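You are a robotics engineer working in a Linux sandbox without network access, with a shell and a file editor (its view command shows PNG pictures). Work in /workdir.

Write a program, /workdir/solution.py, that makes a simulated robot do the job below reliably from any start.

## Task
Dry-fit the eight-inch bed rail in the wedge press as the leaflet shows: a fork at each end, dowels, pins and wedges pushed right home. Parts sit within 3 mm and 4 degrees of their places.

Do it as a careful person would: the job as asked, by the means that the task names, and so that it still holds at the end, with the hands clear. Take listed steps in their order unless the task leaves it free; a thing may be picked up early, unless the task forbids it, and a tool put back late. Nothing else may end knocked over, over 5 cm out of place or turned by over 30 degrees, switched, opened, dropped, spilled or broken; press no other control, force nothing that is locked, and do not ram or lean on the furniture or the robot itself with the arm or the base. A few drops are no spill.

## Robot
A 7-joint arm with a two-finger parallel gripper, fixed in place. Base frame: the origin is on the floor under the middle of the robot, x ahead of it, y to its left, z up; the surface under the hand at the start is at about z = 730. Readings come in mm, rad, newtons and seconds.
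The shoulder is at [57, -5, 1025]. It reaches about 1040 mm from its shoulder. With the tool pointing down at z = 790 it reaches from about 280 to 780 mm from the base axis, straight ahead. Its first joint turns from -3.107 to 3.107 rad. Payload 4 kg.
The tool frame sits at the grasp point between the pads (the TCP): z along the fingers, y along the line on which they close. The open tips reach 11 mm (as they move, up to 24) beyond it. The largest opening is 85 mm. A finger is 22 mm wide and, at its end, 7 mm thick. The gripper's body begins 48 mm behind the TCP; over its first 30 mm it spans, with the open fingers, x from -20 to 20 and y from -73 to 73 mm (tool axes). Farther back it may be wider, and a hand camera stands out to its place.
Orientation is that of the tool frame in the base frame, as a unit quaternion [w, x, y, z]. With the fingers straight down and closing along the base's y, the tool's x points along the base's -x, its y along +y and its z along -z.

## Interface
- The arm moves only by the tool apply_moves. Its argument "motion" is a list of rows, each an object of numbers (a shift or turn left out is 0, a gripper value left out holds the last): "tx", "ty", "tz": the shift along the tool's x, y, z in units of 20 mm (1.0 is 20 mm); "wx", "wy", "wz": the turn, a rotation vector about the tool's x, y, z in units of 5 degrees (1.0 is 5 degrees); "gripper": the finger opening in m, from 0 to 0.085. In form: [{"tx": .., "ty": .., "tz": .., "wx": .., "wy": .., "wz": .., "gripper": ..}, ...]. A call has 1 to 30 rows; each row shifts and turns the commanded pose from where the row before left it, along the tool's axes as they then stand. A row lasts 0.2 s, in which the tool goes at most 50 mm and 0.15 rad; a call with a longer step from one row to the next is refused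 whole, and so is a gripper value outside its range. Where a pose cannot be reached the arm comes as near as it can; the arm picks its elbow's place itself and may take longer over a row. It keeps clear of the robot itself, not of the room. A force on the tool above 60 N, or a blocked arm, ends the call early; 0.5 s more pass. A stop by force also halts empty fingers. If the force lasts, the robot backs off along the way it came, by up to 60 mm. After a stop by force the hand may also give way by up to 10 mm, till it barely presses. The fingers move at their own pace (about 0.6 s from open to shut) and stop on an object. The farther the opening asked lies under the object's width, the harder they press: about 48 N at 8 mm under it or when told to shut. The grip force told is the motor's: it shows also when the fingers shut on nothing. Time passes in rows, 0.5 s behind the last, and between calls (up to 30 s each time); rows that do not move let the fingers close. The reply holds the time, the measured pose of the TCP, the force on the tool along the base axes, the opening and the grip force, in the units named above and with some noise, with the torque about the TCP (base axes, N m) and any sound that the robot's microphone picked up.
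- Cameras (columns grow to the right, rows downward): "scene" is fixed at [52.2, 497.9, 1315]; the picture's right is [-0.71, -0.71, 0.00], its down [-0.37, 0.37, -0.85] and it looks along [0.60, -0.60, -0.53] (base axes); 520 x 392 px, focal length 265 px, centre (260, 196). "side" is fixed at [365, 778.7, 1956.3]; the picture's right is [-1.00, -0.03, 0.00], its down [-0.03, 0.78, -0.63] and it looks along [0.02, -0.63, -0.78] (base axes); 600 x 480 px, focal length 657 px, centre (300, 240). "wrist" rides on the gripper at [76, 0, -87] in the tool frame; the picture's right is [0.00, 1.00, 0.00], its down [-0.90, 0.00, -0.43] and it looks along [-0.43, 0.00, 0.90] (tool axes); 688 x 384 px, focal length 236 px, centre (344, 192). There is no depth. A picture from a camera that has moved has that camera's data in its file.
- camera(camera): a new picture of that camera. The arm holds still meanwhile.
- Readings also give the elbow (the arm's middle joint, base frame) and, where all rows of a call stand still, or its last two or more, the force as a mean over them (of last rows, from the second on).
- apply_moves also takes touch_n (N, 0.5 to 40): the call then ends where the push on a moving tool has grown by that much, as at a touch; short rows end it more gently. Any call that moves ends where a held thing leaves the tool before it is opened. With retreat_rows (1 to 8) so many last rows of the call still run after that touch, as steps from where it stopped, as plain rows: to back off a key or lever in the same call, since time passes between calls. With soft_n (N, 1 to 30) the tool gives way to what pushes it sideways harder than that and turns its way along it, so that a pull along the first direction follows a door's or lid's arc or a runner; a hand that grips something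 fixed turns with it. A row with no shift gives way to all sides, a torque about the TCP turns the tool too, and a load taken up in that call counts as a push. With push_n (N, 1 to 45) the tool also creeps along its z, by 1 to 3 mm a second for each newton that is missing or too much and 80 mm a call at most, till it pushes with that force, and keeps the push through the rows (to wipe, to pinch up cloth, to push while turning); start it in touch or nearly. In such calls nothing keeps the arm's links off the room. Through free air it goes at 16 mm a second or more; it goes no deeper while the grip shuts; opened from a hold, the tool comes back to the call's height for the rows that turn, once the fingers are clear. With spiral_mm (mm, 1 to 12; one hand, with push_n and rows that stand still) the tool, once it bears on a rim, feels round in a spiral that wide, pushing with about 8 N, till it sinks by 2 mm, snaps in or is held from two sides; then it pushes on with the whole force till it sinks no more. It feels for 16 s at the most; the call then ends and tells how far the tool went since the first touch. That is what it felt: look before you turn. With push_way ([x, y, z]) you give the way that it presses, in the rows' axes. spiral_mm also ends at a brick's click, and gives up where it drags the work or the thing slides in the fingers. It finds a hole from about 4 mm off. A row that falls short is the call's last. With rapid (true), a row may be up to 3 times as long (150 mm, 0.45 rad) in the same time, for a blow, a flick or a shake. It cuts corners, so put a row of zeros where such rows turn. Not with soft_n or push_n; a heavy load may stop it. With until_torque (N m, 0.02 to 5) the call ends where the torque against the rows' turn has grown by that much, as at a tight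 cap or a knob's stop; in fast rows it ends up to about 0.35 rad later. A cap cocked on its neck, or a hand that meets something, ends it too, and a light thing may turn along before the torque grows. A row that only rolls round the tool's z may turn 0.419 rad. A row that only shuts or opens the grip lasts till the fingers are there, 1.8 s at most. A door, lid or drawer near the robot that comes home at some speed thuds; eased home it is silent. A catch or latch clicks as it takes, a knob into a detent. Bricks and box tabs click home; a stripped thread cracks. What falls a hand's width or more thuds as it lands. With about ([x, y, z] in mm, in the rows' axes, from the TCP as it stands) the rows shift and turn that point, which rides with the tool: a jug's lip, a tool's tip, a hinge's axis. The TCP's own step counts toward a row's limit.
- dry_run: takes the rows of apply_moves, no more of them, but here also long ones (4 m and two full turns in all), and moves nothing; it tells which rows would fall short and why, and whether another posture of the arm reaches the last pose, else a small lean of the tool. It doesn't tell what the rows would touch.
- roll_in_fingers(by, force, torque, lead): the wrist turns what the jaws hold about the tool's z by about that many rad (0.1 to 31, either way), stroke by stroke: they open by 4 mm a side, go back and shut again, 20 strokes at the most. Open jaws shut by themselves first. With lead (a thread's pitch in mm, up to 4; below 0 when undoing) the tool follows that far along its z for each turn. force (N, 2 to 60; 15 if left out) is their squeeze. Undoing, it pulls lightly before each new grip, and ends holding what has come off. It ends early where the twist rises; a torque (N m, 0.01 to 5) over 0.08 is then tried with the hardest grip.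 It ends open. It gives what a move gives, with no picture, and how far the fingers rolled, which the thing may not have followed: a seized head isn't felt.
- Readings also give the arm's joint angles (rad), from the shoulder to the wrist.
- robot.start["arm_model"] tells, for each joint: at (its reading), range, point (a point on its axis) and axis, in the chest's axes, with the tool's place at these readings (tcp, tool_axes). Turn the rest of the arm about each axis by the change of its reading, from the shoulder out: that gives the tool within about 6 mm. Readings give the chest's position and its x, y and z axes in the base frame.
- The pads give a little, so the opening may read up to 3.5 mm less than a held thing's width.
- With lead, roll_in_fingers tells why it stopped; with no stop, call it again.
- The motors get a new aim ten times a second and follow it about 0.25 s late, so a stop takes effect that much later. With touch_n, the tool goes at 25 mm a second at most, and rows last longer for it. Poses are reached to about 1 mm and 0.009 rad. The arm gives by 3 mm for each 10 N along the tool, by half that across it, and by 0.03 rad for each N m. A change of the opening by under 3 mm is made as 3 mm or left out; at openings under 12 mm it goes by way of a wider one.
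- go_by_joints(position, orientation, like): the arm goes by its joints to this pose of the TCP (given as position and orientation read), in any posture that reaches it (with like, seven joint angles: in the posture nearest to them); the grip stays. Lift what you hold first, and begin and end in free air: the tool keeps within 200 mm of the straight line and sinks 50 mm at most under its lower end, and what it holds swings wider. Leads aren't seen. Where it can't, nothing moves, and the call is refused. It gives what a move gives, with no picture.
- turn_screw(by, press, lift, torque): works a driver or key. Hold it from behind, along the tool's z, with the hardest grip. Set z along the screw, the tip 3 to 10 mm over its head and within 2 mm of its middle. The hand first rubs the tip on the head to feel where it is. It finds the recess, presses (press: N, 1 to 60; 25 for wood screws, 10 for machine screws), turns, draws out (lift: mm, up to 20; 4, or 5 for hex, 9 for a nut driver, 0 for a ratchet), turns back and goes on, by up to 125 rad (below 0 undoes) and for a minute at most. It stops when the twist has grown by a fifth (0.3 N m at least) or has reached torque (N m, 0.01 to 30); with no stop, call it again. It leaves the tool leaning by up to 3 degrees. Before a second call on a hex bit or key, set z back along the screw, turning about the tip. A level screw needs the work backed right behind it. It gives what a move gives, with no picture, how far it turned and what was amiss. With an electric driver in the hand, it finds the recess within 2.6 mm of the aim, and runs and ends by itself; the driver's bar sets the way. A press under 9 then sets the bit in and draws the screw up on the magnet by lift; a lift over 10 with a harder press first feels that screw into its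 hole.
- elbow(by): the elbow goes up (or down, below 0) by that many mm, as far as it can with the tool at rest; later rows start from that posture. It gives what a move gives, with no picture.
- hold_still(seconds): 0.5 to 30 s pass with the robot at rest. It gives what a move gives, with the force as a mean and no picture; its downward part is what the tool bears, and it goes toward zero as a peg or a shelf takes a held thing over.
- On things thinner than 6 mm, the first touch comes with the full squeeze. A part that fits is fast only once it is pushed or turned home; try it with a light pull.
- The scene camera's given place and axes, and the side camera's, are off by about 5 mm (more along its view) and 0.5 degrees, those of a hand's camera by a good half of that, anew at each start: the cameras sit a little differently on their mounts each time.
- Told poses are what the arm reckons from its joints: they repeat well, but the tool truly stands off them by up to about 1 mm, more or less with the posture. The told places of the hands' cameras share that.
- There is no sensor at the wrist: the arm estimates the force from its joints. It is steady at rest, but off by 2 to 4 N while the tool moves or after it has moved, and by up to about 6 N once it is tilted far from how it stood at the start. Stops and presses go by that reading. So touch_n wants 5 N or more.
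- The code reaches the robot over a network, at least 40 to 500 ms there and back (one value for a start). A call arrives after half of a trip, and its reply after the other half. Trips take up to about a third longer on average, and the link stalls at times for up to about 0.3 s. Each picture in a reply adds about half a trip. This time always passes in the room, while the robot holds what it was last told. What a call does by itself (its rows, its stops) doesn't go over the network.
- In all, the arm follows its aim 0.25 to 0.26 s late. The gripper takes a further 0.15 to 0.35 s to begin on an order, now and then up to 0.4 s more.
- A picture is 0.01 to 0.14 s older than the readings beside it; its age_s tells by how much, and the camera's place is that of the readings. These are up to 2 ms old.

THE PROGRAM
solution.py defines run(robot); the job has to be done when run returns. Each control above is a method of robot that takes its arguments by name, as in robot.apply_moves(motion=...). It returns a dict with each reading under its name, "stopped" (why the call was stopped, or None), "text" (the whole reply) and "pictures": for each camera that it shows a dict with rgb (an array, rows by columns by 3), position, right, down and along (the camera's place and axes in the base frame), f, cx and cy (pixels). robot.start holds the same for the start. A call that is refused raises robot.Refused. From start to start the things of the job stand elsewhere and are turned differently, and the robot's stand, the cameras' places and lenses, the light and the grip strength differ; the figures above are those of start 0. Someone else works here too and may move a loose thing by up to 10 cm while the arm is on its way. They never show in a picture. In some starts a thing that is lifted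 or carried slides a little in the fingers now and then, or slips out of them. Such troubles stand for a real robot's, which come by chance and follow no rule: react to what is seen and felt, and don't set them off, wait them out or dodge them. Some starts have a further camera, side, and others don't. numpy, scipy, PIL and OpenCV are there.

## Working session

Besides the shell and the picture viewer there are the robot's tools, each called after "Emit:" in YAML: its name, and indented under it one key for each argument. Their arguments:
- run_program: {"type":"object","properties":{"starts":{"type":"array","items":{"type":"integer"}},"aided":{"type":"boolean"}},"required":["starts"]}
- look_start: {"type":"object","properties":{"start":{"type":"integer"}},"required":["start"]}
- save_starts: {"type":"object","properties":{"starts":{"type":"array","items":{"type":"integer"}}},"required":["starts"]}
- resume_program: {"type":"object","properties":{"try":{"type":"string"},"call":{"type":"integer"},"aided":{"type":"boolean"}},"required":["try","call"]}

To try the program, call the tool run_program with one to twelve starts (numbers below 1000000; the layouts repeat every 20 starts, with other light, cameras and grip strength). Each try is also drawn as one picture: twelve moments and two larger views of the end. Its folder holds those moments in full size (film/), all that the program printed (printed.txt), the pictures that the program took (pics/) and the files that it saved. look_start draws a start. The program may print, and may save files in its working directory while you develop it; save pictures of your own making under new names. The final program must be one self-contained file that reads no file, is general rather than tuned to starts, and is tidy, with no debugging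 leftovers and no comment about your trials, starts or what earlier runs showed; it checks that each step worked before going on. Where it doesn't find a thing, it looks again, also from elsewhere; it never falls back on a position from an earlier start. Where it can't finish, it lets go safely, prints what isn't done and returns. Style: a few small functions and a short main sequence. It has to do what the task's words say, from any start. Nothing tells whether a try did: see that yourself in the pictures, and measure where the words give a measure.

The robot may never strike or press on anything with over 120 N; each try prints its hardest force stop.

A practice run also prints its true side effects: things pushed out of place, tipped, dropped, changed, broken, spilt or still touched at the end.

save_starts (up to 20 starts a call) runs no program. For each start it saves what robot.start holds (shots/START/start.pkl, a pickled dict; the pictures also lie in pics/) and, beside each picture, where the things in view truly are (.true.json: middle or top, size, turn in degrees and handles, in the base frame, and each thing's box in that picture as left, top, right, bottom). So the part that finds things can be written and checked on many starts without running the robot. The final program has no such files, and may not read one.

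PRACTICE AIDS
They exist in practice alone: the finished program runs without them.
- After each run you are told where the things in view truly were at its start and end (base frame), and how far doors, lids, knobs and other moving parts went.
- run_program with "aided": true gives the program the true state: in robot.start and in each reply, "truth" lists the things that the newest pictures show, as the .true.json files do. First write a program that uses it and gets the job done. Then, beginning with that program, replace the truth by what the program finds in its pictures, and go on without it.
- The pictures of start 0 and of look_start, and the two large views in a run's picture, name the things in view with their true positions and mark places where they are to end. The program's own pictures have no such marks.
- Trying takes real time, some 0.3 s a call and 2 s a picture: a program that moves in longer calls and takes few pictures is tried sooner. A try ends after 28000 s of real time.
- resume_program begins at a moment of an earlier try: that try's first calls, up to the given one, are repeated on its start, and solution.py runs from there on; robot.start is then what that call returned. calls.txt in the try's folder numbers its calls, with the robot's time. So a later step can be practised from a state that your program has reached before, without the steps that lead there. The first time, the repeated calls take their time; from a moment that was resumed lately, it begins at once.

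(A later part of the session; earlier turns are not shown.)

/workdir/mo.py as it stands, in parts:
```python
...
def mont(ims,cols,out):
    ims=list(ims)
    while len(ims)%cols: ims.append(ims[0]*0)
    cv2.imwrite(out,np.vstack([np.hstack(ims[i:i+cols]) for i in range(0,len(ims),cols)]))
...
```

```bash
cd /workdir && ls && cat src/a_geometry.py src/b_parts.py
```

```text
DV.npy
DV1.6.npy
DV2.2.npy
G.json
G1.6.json
G2.2.json
a.txt
b.txt
base.py
dev.py
fit1.py
fit2.py
geo.py
mo.py
mont.py
pics
rect.py
runs
shots
solution.py
src
start0
t1.py
t2.py
v
vis0.py
"""Dry-fit the eight-inch bed rail in the wedge press.

Every part has a small solid model. The models are found in the hand camera's
pictures by colour and fitted to their edges, on the bench and in the fingers.
Lengths are in mm, angles in degrees, and poses are 4 x 4 matrices.
"""
import itertools

import cv2
import numpy as np
from numpy.linalg import inv, norm
from scipy.spatial.transform import Rotation

BENCH_Z = 730.0


class Trouble(Exception):
    """A step did not work."""


# ---------------------------------------------------------------- geometry

def frame(place=(0, 0, 0), turn=(0, 0, 0)):
    """The pose with this position and this rotation vector."""
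    pose = np.eye(4)
    pose[:3, :3] = Rotation.from_rotvec(np.radians(turn)).as_matrix()
    pose[:3, 3] = place
    return pose


def shift(x=0, y=0, z=0):
    return frame((x, y, z))


def spin(x=0, y=0, z=0):
    return frame(turn=(x, y, z))


def unframe(pose):
    """Position and rotation vector of a pose, as six numbers."""
    return np.r_[pose[:3, 3], np.degrees(Rotation.from_matrix(pose[:3, :3]).as_rotvec())]


def nudged(pose, step):
    """The pose moved along the base axes."""
    return frame(step) @ pose


def apply(pose, points):
    return np.asarray(points, float) @ pose[:3, :3].T + pose[:3, 3]


def unit(vectors):
    return vectors / (norm(vectors, axis=-1, keepdims=True) + 1e-12)


def wrap(angle):
    return (angle + 180) % 360 - 180


class Solid:
    """A convex body between two matching rings of corners."""

    def __init__(self, ring_a, ring_b, round_sides=False):
        a, b = np.array(ring_a, float), np.array(ring_b, float)
        n, after = len(a), np.roll(np.arange(len(a)), -1)
        self.corners = np.vstack([a, b])
        ends = [np.cross(r[n // 3] - r[0], r[2 * n // 3] - r[0]) for r in (a, b)]
        normals = unit(np.vstack([np.cross(b[after] - a, b - a[after]), ends]))
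        anchors = np.vstack([a, a[0], b[0]])
        normals *= np.sign(np.sum(normals * (anchors - self.corners.mean(0)), 1))[:, None]
        self.planes = np.c_[normals, -np.sum(normals * anchors, 1)]
        self.edges = [edge for i, j in enumerate(after) for edge in (
            (a[i], a[j], normals[i], normals[n], True),
            (b[i], b[j], normals[i], normals[n + 1], True),
            (a[i], b[i], normals[i], normals[i - 1 if i else n - 1], not round_sides))]

    def heights(self, points):
        """How far each point lies outside each face."""
        return points @ self.planes[:, :3].T + self.planes[:, 3]

    def hides(self, points, eye):
        near, far = self.heights(points) + 0.15, self.heights(eye) + 0.15
        cut = near / (near - far + 1e-12)
        enter = np.where(near > 0, np.where(far < 0, cut, 2), 0).max(1)
        return enter < np.where((near < 0) & (far > 0), cut, 1).min(1)


def slab(outline, x):
    """The solid with this outline in y and z, between two values of x."""
    return Solid(*[[(end, y, z) for y, z in outline] for end in x])


def box(x, y, z):
    return slab([(y[0], z[0]), (y[1], z[0]), (y[1], z[1]), (y[0], z[1])], x)


def circle(centre, axis, radius, n=24):
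    axis = unit(np.array(axis, float))
    u = unit(np.cross(axis, (0, 1, 0) if abs(axis[1]) < 0.9 else (1, 0, 0)))
    angles = np.arange(n) * 2 * np.pi / n
    return centre + radius * (np.outer(np.cos(angles), u) + np.outer(np.sin(angles), np.cross(axis, u)))


def rod(start, end, radius, end_radius=None):
    axis = np.subtract(end, start)
    return Solid(circle(start, axis, radius), circle(end, axis, end_radius or radius), True)


class Shape:
    """Solids and hole mouths, with points along the edges that a camera can see."""

    def __init__(self, solids, holes=(), spacing=2.5):
        self.solids = solids
        self.corners = np.vstack([solid.corners for solid in solids])
        edges = [edge for solid in solids for edge in solid.edges]
        for centre, normal, radius in holes:
            rim = circle(centre, normal, radius)
            edges += [(p, q, normal, normal, True) for p, q in zip(rim, np.roll(rim, 1, 0))]
        rows = []
        for p, q, face_a, face_b, sharp in edges:
            n = max(1, round(norm(q - p) / spacing))
            rows += [np.r_[p + (q - p) * (i + 0.5) / n, unit(q - p), face_a, face_b, sharp, norm(q - p) / n]
                     for i in range(n)]
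        rows = np.array(rows)
        filled = sum(self.distance(rows[:, :3] + 0.3 * (a * rows[:, 6:9] + b * rows[:, 9:12])) < -0.01
                     for a, b in ((1, -1), (-1, 1), (1, 1)))
        rows = rows[filled % 2 == 0]
        self.points, self.tangents, self.faces_a, self.faces_b = np.hsplit(rows[:, :12], 4)
        self.sharp, self.lengths = rows[:, 12] > 0, rows[:, 13]
        self.skin = self.points[np.unique(np.round(self.points / 7), axis=0, return_index=True)[1]]

    def distance(self, points):
        """A lower bound of the points' distance from the shape, below 0 inside it."""
        return np.min([solid.heights(points).max(1) for solid in self.solids], 0)


def finger_reach(opening):
    """How far the finger tips stand beyond the TCP."""
    return np.interp(opening, (0, 10, 20, 32, 46, 60, 72, 85), (23.8, 24, 23.8, 23.1, 21.4, 18.7, 15.6, 11))


def hand_shape(opening):
    """The gripper, its camera and the wrist, in the tool frame."""
    half, tip = opening / 2, finger_reach(opening)
    elbow = np.interp(opening, (0, 46, 85), (62, 72, 72)), np.interp(opening, (0, 46, 85), (-62, -78, -95))
    solids = [box((-20, 20), (-42, 42), (-100, -49)), rod((0, 0, -92), (0, 0, -300), 40),
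              box((-54, -25), (-18, 18), (-127, -80)), box((40, 86), (-48, 48), (-168, -136))]
    for s in (1, -1):
        solids += [
            box((-11.3, 11.3), (s * half, s * (half + 7.5)), (tip - 38, tip)),
            slab([(s * (half + y), tip - z) for y, z in ((7, 2), (13, 8), (17, 40), (7, 40))], (-9, 9)),
            slab([(s * (half + 1), tip - 43), (s * (half + 5), tip - 38), (s * (half + 33), tip - 43),
                  (s * (elbow[0] + 4), elbow[1]), (s * 8, -80)], (-17, 17))]
    solids.append(Solid(*[[(x, y, z) for x, z in ((60, -98), (91, -82), (103, -106), (72, -124))]
                          for y in (-17, 17)]))
    return Shape(solids, spacing=6)


# ---------------------------------------------------------------- the parts
# Frames have z up and x along the press. The press's y points to the robot.

POST_X, POST_INNER, POST_OUTER, POST_FRONT, POST_TOP = 173.1, 158.2, 188.0, 30.2, 295.0
BASE_TOP, BLOCK_TOP, PIN_Z, FORK_X = 18.0, 55.5, 273.6, 128.0
WIDE, NARROW, FORK_SLOT, FORK_HEIGHT, BATTEN_HEIGHT = 133.0, 70.0, 90.0, 104.0, 22.0
DOWEL_HOLES = (-120, 120, -72, 72, -24, 24)
BOTH = (1, -1)

PRESS = Shape(
    [box((-200, 200), (-55, 55), (0, BASE_TOP))]
    + [box((a * 55.4, a * 104.7), (b * 10.5, b * 39.8), (BASE_TOP, BLOCK_TOP)) for a in BOTH for b in BOTH]
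    + [box((a * POST_INNER, a * POST_OUTER), (b * 10.3, b * POST_FRONT), (BASE_TOP, POST_TOP))
       for a in BOTH for b in BOTH]
    + [box((a * 151.8, a * POST_OUTER), (-10.3, 10.3), (BASE_TOP, 57)) for a in BOTH],
    [((a * POST_X, b * y, PIN_Z), (0, b * side, 0), 5.4)
     for a in BOTH for b in BOTH for y, side in ((POST_FRONT, 1), (10.3, -1))])
WIDE_BOARD = Shape([box((-150, 150), (-10, 10), (0, WIDE))], [((x, 0, WIDE), (0, 0, 1), 4.9) for x in DOWEL_HOLES])
NARROW_BOARD = Shape([box((-150, 150), (-10, 10), (0, NARROW))])
BATTEN = Shape([box((-156.8, 156.8), (-16, 16), (0, BATTEN_HEIGHT))]
               + [box((a * 156.8, a * 218), (-9.4, 9.4), (0, BATTEN_HEIGHT)) for a in BOTH])
FORK = Shape([box((-15, 15), (-23, 23), (FORK_SLOT, FORK_HEIGHT))]
             + [box((-15, 15), (b * 10.5, b * 23), (0, FORK_SLOT)) for b in BOTH], spacing=1.5)
WEDGE = Shape([box((0, 24.5), (-16, 16), (0, 20)),
               Solid(*[[(-66.3, y, 0), (0, y, 0), (0, y, 12), (-66.3, y, 6)] for y in (-8.8, 8.8)])], spacing=1.5)
PIN = Shape([rod((0, 0, 0), (22, 0, 0), 11), rod((0, 0, 0), (-71, 0, 0), 5), rod((-71, 0, 0), (-74, 0, 0), 5, 3)],
            spacing=1.5)
DOWEL = Shape([rod((0, 0, 2), (0, 0, 42), 5), rod((0, 0, 2), (0, 0, 0), 5, 4), rod((0, 0, 42), (0, 0, 44), 5, 4)],
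              spacing=1.5)
DOWEL_BLOCK = Shape([box((-60, 60), (-38, 38), (0, 18))])
PIN_CRADLE = Shape([box((-45, 45), (-24, 24), (0, 26))])
ROBOT_COLUMN = Shape([rod((60, 0, 600), (60, 0, 1120), 65)], spacing=50)


class Thing:
    """A part or a fixture. While it is held, grip is its pose in the tool frame."""

    def __init__(self, name, shape, colour=None, rests=(np.eye(4),), pose=None):
        self.name, self.shape, self.colour, self.rests = name, shape, colour, rests
        self.pose, self.grip = pose, None

    def pose_at(self, tool):
        return self.pose if self.grip is None else tool @ self.grip

    def distance(self, points):
        """A lower bound of the points' distance from the thing, up to 60 mm."""
        local, corners = apply(inv(self.pose), points), self.shape.corners
        near = np.all((local > corners.min(0) - 60) & (local < corners.max(0) + 60), 1)
        result = np.full(len(local), 60.0)
        result[near] = np.minimum(self.shape.distance(local[near]), 60)
        return result
```

```bash
cd /workdir && cat src/c_arm.py dev.py t1.py mo.py
```

```text
# ---------------------------------------------------------------- the arm

SHOULDER, UPPER_ARM, FOREARM, WRIST = np.array([60.0, 0.0, 1025.0]), 420.8, 314.4, 309.5
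FINGERS_DOWN = spin(x=180)


def bearing(place):
    return np.degrees(np.arctan2(place[1] - SHOULDER[1], place[0] - SHOULDER[0]))


def tool_pose(place, yaw, tilt=0, lean=0):
    """Fingers down with the camera on the side of yaw, then tipped toward that side by tilt."""
    return frame(place, (0, 0, yaw)) @ FINGERS_DOWN @ spin(lean, tilt)


def tool_angles(tool):
    """The yaw, tilt and lean of a tool pose, with the yaw unwrapped as the last joint turns."""
    x, y, z, w = Rotation.from_matrix((tool @ FINGERS_DOWN)[:3, :3]).as_quat()
    yaw = np.degrees(2 * np.arctan2(z, w))
    lean, tilt, _ = unframe(FINGERS_DOWN @ spin(z=-yaw) @ tool)[3:]
    return np.array([bearing(tool[:3, 3]) + wrap(yaw - bearing(tool[:3, 3])), tilt, lean])


def forearm(tool):
    """Elbow and wrist for this tool pose, or None if the joints don't reach it with ease."""
    to_wrist = tool[:3, 3] - WRIST * tool[:3, 2] - SHOULDER
    span = norm(to_wrist)
    if not 256 < span < 726 or norm(to_wrist[:2]) < 150:
        return None
    across = unit(np.cross((0, 0, 1), to_wrist))
    along = (span ** 2 + UPPER_ARM ** 2 - FOREARM ** 2) / (2 * span)
    elbow = unit(to_wrist) * along + np.cross(unit(to_wrist), across) * np.sqrt(UPPER_ARM ** 2 - along ** 2)
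    lower = unit(to_wrist - elbow)
    hinge = np.cross(lower, tool[:3, 2])
    roll = np.degrees(np.arctan2(hinge @ tool[:3, 0], -hinge @ tool[:3, 1]))
    if hinge @ across < 0.12 or lower @ tool[:3, 2] < -0.39 or abs(roll) > 165:
        return None
    return SHOULDER + elbow, SHOULDER + to_wrist


def between(start, end, step, turn):
    """Tool poses after start up to end, at most step mm and turn degrees apart."""
    a, b = [np.r_[pose[:3, 3], tool_angles(pose)] for pose in (start, end)]
    n = int(np.ceil(max(norm((b - a)[:3]) / step, norm((b - a)[3:]) / turn, 1e-3)))
    return [tool_pose(v[:3], *v[3:]) for v in np.linspace(a, b, n + 1)[1:]]


class Arm:
    """Moves the tool through poses, and keeps track of the pose that it was last told."""

    def __init__(self, robot):
        self.robot = robot
        self.reading = robot.start
        self.aim = self.tool

    @property
    def tool(self):
        pose = frame(self.reading["position"])
        pose[:3, :3] = Rotation.from_quat(np.roll(self.reading["orientation"], -1)).as_matrix()
        return pose

    @property
    def opening(self):
        return self.reading["opening"]

    @property
    def force(self):
        return np.array(self.reading["wrist_force"])

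    def follow(self, poses, **options):
        """Go through the poses, one a row. Tells whether the arm came through without a stop."""
        for first in range(0, len(poses), 30):
            rows = []
            for pose in poses[first:first + 30]:
                row = np.round(unframe(inv(self.aim) @ pose) / (20, 20, 20, 5, 5, 5), 2)
                rows.append(dict(zip(("tx", "ty", "tz", "wx", "wy", "wz"), row.tolist())))
                self.aim = self.aim @ frame(row[:3] * 20, row[3:] * 5)
            self.reading = self.robot.apply_moves(motion=rows, **options)
            if self.reading["stopped"]:
                self.aim = self.tool
                return False
        return True

    def move(self, *goals, step=30, turn=6.5, **options):
        """Go to the goals on straight lines."""
        legs = zip((self.aim,) + goals, goals)
        return self.follow([pose for a, b in legs for pose in between(a, b, step, turn)], **options)

    def glide(self, *goals, **options):
        """Go through free air, and learn from where the tool arrives."""
        if not self.move(*goals, **options):
            raise Trouble(f"the arm was stopped on its way: {self.reading['stopped']}")
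        miss = unframe(inv(self.aim) @ self.tool)
        trust = 0.35 if norm(miss[:3]) < 1.5 and norm(miss[3:]) < 0.7 else 1
        self.aim = self.aim @ frame(miss[:3] * trust, miss[3:] * trust)

    def set_fingers(self, opening):
        self.reading = self.robot.apply_moves(motion=[{"gripper": float(np.clip(opening, 0, 85)) / 1000}])

import pickle,json,time,os
np.set_printoptions(precision=2,suppress=True,linewidth=200)
def true_press(things):
    b=[t for t in things if t['name']=='wide cherry board'][0]
    return frame((b['centre'][0],b['centre'][1],730),(0,0,b['yaw']+90))@shift(-361.2,-22,0)
def run(robot):
    a=Arm(robot); P=true_press(robot.start['truth'] if isinstance(robot.start['truth'],list) else robot.start['truth']['things']) if 0 else None
    for s in range(20):
        if np.allclose(pickle.load(open(f'/workdir/shots/{s}/start.pkl','rb'))['pictures']['side']['position'],robot.start['pictures']['side']['position'],atol=30):
            P=true_press(json.load(open(f'/workdir/shots/{s}/pics/000_side.true.json'))['things']); break
    yaw=unframe(P)[5]; out=[]
    def shot(T):
        ok=forearm(T) is not None; a.glide(T); out.append((robot.camera(camera='wrist')['pictures']['wrist'],a.reading)); e=unframe(inv(T)@a.tool)
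        if not ok or norm(e[:3])>1.2 or norm(e[3:])>.5: print(len(out),ok,e,a.reading['joint angles'])
    for b in (-80,-40,0,40):
        shot(tool_pose(apply(frame(SHOULDER,(0,0,b)),(380,0,105)),b-90,15))
    for x,y,z,d,t in [(330,40,380,0,20),(130,0,370,0,0),(-130,0,370,0,0),(-130,0,370,180,20),(-380,60,330,180,10),(0,60,370,-90,0),(130,0,370,180,0)]:
        p=apply(P,(x,y,z))-SHOULDER; r=norm(p[:2]); p[:2]*=np.clip(r,330,560)/r
        shot(tool_pose(p+SHOULDER,yaw+d,t))
    pickle.dump(out,open('views.pkl','wb'))
import sys,pickle,numpy as np,cv2
def mont(ims,cols,out):
    ims=list(ims)
    while len(ims)%cols: ims.append(ims[0]*0)
    cv2.imwrite(out,np.vstack([np.hstack(ims[i:i+cols]) for i in range(0,len(ims),cols)]))
if __name__=='__main__':
    d=sys.argv[1]; ims=[]
    for n in sys.argv[4:]:
        c=list(pickle.load(open(f'{d}/{n}.pkl','rb'))['pictures'].values())[0]
        im=cv2.resize(c['rgb'][...,::-1],None,fx=float(sys.argv[3]),fy=float(sys.argv[3]),interpolation=cv2.INTER_CUBIC); cv2.putText(im,n,(5,25),0,0.8,(0,0,255),2); ims.append(im)
    mont(ims,int(sys.argv[2]),'v/t.png')
```

```bash
cd /workdir && cat vis0.py fit2.py | head -260
```

```text
import numpy as np, cv2, pickle
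from scipy.spatial import ConvexHull
from scipy.spatial.transform import Rotation as Rot
from base import pose,Rz,Ry,Rx,TR
def T(p=(0,0,0),R=np.eye(3)):
    M=np.eye(4); M[:3,:3]=R; M[:3,3]=p; return M
def ap(M,P): return P@M[:3,:3].T+M[:3,3]
inv=np.linalg.inv
def twist(v): return T(v[:3],Rot.from_rotvec(np.radians(v[3:])).as_matrix())
# parametric solids: (vertices, edges, planes)
class Prism:
    """two matching rings of points"""
    def __init__(s,A,B,round=False,flat=False):
        A=np.array(A,float);B=np.array(B,float); n=len(A); s.V=np.vstack([A,B]); c=s.V.mean(0); s.flat=flat
        N=[]
        for i in range(n):
            j=(i+1)%n; m=np.cross(B[j]-A[i],B[i]-A[j]); m/=np.linalg.norm(m); m*=np.sign(m@(A[i]-c)); N.append([*m,-m@A[i]])
        for Q in (A,B):
            m=np.cross(Q[n//3]-Q[0],Q[2*n//3]-Q[0]); m/=np.linalg.norm(m); m*=np.sign(m@(Q[0]-c)); N.append([*m,-m@Q[0]])
        s.N=np.array(N); s.E=[]
        for i in range(n):
            j=(i+1)%n
            s.E+=[(i,j,i,n,1),(n+i,n+j,i,n+1,1),(i,n+i,i,(i-1)%n,not round)]
        if flat: s.E=[e for e in s.E if e[3]==n+1]
def box(x,y,z):
    r=[(x[0],y[0]),(x[1],y[0]),(x[1],y[1]),(x[0],y[1])]
    return Prism([(*q,z[0]) for q in r],[(*q,z[1]) for q in r])
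def cyl(a,b,r,r2=None,flat=False,n=24):
    a=np.array(a,float);b=np.array(b,float); d=(b-a)/np.linalg.norm(b-a); u=np.cross(d,[0.,1,0] if abs(d[1])<.9 else [1.,0,0]); u/=np.linalg.norm(u); v=np.cross(d,u)
    t=np.arange(n)*2*np.pi/n; ring=np.outer(np.cos(t),u)+np.outer(np.sin(t),v)
    return Prism(a+r*ring,b+(r2 or r)*ring,True,flat)
def disc(c,nrm,r): return cyl(np.array(c)-np.array(nrm)*0.05,np.array(c)+np.array(nrm)*0.01,r,flat=True)
def inside(S,P):
    return np.any([((P@s.N[:,:3].T+s.N[:,3])<0).all(1) for s in S if not s.flat],0)
def hidden(S,P,eye):
    h=np.zeros(len(P),bool)
    for s in S:
        if s.flat: continue
        a=P@s.N[:,:3].T+s.N[:,3]+0.15; b=s.N[:,:3]@eye+s.N[:,3]+0.15
        t=a/(a-b+1e-12)
        lo=np.where((a>0),np.where(b<0,t,2),0).max(1); hi=np.where((a<0)&(b>0),t,1).min(1)
        h|=lo<hi
    return h
def layout(S,step=3):
    L=[]
    for k,s in enumerate(S):
        for (i,j,f,g,sh) in s.E:
            n=max(1,int(np.linalg.norm(s.V[i]-s.V[j])/step))
            L+=[(k,i,j,f,g,sh,(m+.5)/n) for m in range(n)]
    return np.array(L)
def points(S,L):
    off=np.cumsum([0]+[len(s.V) for s in S]); V=np.vstack([s.V for s in S]); on=np.cumsum([0]+[len(s.N) for s in S]); N=np.vstack([s.N for s in S])
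    k,i,j,f,g=L[:,:5].T.astype(int); A=V[off[k]+i];B=V[off[k]+j]; D=B-A
    return A+D*L[:,6:7],D/np.linalg.norm(D,axis=1,keepdims=True),N[on[k]+f,:3],N[on[k]+g,:3]
def real(S,L):
    P,D,n1,n2=points(S,L); fl=np.array([s.flat for s in S])[L[:,0].astype(int)]
    c=sum(inside(S,P+0.3*(a*n1+b*n2)).astype(int) for a,b in [(1,-1),(-1,1),(1,1)])
    return L[fl|(c%2==0)|((L[:,5]==0)&(c<3))]
class View:
    def __init__(s,r):
        c=r['pictures']['wrist']; s.rgb=c['rgb']; s.f=c['f']; s.c=np.array([c['cx'],c['cy']])
        s.cam=T(c['position'],np.array([c['right'],c['down'],c['along']]).T); s.r=r
        s.img=cv2.GaussianBlur(s.rgb.astype(np.float32),(0,0),0.6)
def project(v,C,P,K=(0,0,0,0)):
    Q=ap(inv(C),P); x=Q[:,:2]/np.maximum(Q[:,2:],1)
    x=x*(1+K[3]*(x*x).sum(1,keepdims=True))
    return x*v.f*(1+K[0])+v.c-0.5+K[1:3],Q[:,2]
GM=np.zeros((384,688),np.uint8)
cv2.fillPoly(GM,[np.array([(20,384),(105,300),(170,280),(230,220),(272,220),(272,270),(245,320),(255,360),(285,340),(415,340),(440,360),(445,320),(420,270),(420,220),(462,220),(520,280),(590,300),(675,384)])],1)
def visible(v,C,S,L,K,occ=None,mask=GM):
    P,D,n1,n2=points(S,L); eye=C[:3,3]; w=eye-P; w/=np.linalg.norm(w,axis=1,keepdims=True)
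    a=(n1*w).sum(1);b=(n2*w).sum(1); fl=np.array([s.flat for s in S])[L[:,0].astype(int)]
    ok=np.where(fl,b>0.25,np.where(L[:,5]>0,np.maximum(a,b)>0.02,a*b<0))
    uv,z=project(v,C,P,K); ok&=(z>20)&(uv[:,0]>4)&(uv[:,0]<683)&(uv[:,1]>4)&(uv[:,1]<379)
    i=np.flatnonzero(ok); i=i[mask[uv[i,1].astype(int),uv[i,0].astype(int)]==0]; i=i[~hidden(S+(occ or []),P[i],eye)]
    t=project(v,C,P[i]+D[i]*0.2,K)[0]-uv[i]; t/=np.linalg.norm(t,axis=1,keepdims=True)+1e-9
    return i,uv[i],np.c_[-t[:,1],t[:,0]]
def search(v,uv,n,rng):
    s=np.arange(-rng-1,rng+1.01,0.5); t=np.c_[n[:,1],-n[:,0]]; pr=0
    for k in (-1,0,1):
        m=(uv[:,None]+k*t[:,None]+s[None,:,None]*n[:,None]).astype(np.float32)
        pr=pr+cv2.remap(v.img,m[...,0],m[...,1],cv2.INTER_CUBIC,borderMode=cv2.BORDER_REPLICATE)/3
    g=np.linalg.norm(pr[:,2:]-pr[:,:-2],axis=2); s=s[1:-1]
    pk=(g[:,1:-1]>=g[:,:-2])&(g[:,1:-1]>g[:,2:]); sc=np.where(pk,np.minimum(g[:,1:-1],30)*np.exp(-.5*(s[1:-1]/(rng*.7))**2),0)
    j=sc.argmax(1)+1; r=np.arange(len(uv)); a,b,c=g[r,j-1],g[r,j],g[r,j+1]
    d=s[j]+0.25*(a-c)/(a-2*b+c-1e-9)
    return d,np.where(sc.max(1)>0,np.clip((b-4)/16,0,1),0)
def overlay(v,uv,sc=2,crop=None):
    im=cv2.resize(v.rgb[...,::-1],None,fx=sc,fy=sc,interpolation=cv2.INTER_CUBIC)
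    for p in uv: cv2.circle(im,tuple((((p+.5)*sc-.5)*16).astype(int)),12,(0,255,0),-1,cv2.LINE_AA,4)
    return im if crop is None else im[int(crop[1]*sc):int(crop[3]*sc),int(crop[0]*sc):int(crop[2]*sc)]
def moved(S,M):
    import copy; O=[]
    for s in S:
        o=copy.copy(s); o.V=ap(M,s.V); o.N=s.N@inv(M); O.append(o)
    return O
import geo,vis0
from geo import *
DV[:]=np.load('DV.npy')
gam=float(sys.argv[1])
for v in VS: v.img=cv2.GaussianBlur((v.rgb/255.).astype(np.float32)**gam,(0,0),0.6)
def search(v,uv,n,rng):
    s=np.arange(-rng-1,rng+1.01,0.5); t=np.c_[n[:,1],-n[:,0]]; pr=0
    for k in (-1,0,1):
        m=(uv[:,None]+k*t[:,None]+s[None,:,None]*n[:,None]).astype(np.float32)
        pr=pr+cv2.remap(v.img,m[...,0],m[...,1],cv2.INTER_CUBIC,borderMode=cv2.BORDER_REPLICATE)/3
    g=np.linalg.norm(pr[:,2:]-pr[:,:-2],axis=2); s=s[1:-1]
    pg=255*np.maximum(pr,1e-4)**(1/gam); h=np.linalg.norm(pg[:,2:]-pg[:,:-2],axis=2)
    pk=(g[:,1:-1]>=g[:,:-2])&(g[:,1:-1]>g[:,2:]); sc=np.where(pk,np.minimum(h[:,1:-1],30)*np.exp(-.5*(s[1:-1]/(rng*.7))**2),0)
    j=sc.argmax(1)+1; r=np.arange(len(uv)); a,b,c=g[r,j-1],g[r,j],g[r,j+1]
    d=s[j]+0.25*(a-c)/(a-2*b+c-1e-9)
    return d,np.where(sc.max(1)>0,np.clip((h[r,j]-4)/16,0,1),0)
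geo.search=search
al=[k for k in G if k not in ('scx','scy','K0','K1','K2','K3')]
for k in ('K0','K1','K2','K3'): G[k]=0
for r in (3,2,2,2,1.5,1.5,1.5): fit(al,r,perview=3)
print({k:round(v,2) for k,v in G.items()})
print(DV.std(0))
json.dump(G,open(f'G{gam}.json','w')); np.save(f'DV{gam}.npy',DV)
```

```bash
cd /workdir && cat > m1.py <<'E'
import pickle,sys,cv2,numpy as np
from mo import mont
s=sys.argv[1]
import glob
V=pickle.load(open(sorted(glob.glob(f'runs/*_start{s}/views.pkl'))[-1],'rb'))
mont([v[0]['rgb'][...,::-1] for v in V],3,'v/t.png')
E
python m1.py 1; cat shots/1/pics/000_side.true.json | python -c "
import json,sys
for t in json.load(sys.stdin)['things']: print(t['name'],t['centre'],t['size'],t['yaw'])"
```

```text
wide cherry board [595.0, -35.0, 805.0] [300.0, 20.0, 133.0] -45.0
narrow cherry board [550.0, -210.0, 765.0] [300.0, 20.0, 70.0] -94.0
shouldered batten [288.0, -117.0, 741.0] [436.0, 32.0, 22.0] 54.0
walnut fork [39.0, -556.0, 782.0] [30.0, 46.0, 104.0] -158.0
steel pin [143.0, -487.0, 755.0] [22.0, 96.0, 22.0] -135.0
red wedge [347.0, -180.0, 740.0] [91.0, 32.0, 20.0] 53.0
walnut fork [108.0, -610.0, 782.0] [30.0, 46.0, 104.0] -133.0
steel pin [105.0, -524.0, 755.0] [22.0, 96.0, 22.0] -135.0
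red wedge [266.0, -278.0, 740.0] [91.0, 32.0, 20.0] 47.0
fluted dowel [37.0, -385.0, 756.0] [10.0, 10.0, 44.0] -135.0
fluted dowel [6.0, -416.0, 756.0] [10.0, 10.0, 44.0] -135.0
fluted dowel [-25.0, -447.0, 756.0] [10.0, 10.0, 44.0] -135.0
fluted dowel [68.0, -416.0, 756.0] [10.0, 10.0, 44.0] -135.0
fluted dowel [37.0, -447.0, 756.0] [10.0, 10.0, 44.0] -135.0
fluted dowel [6.0, -478.0, 756.0] [10.0, 10.0, 44.0] -135.0
```

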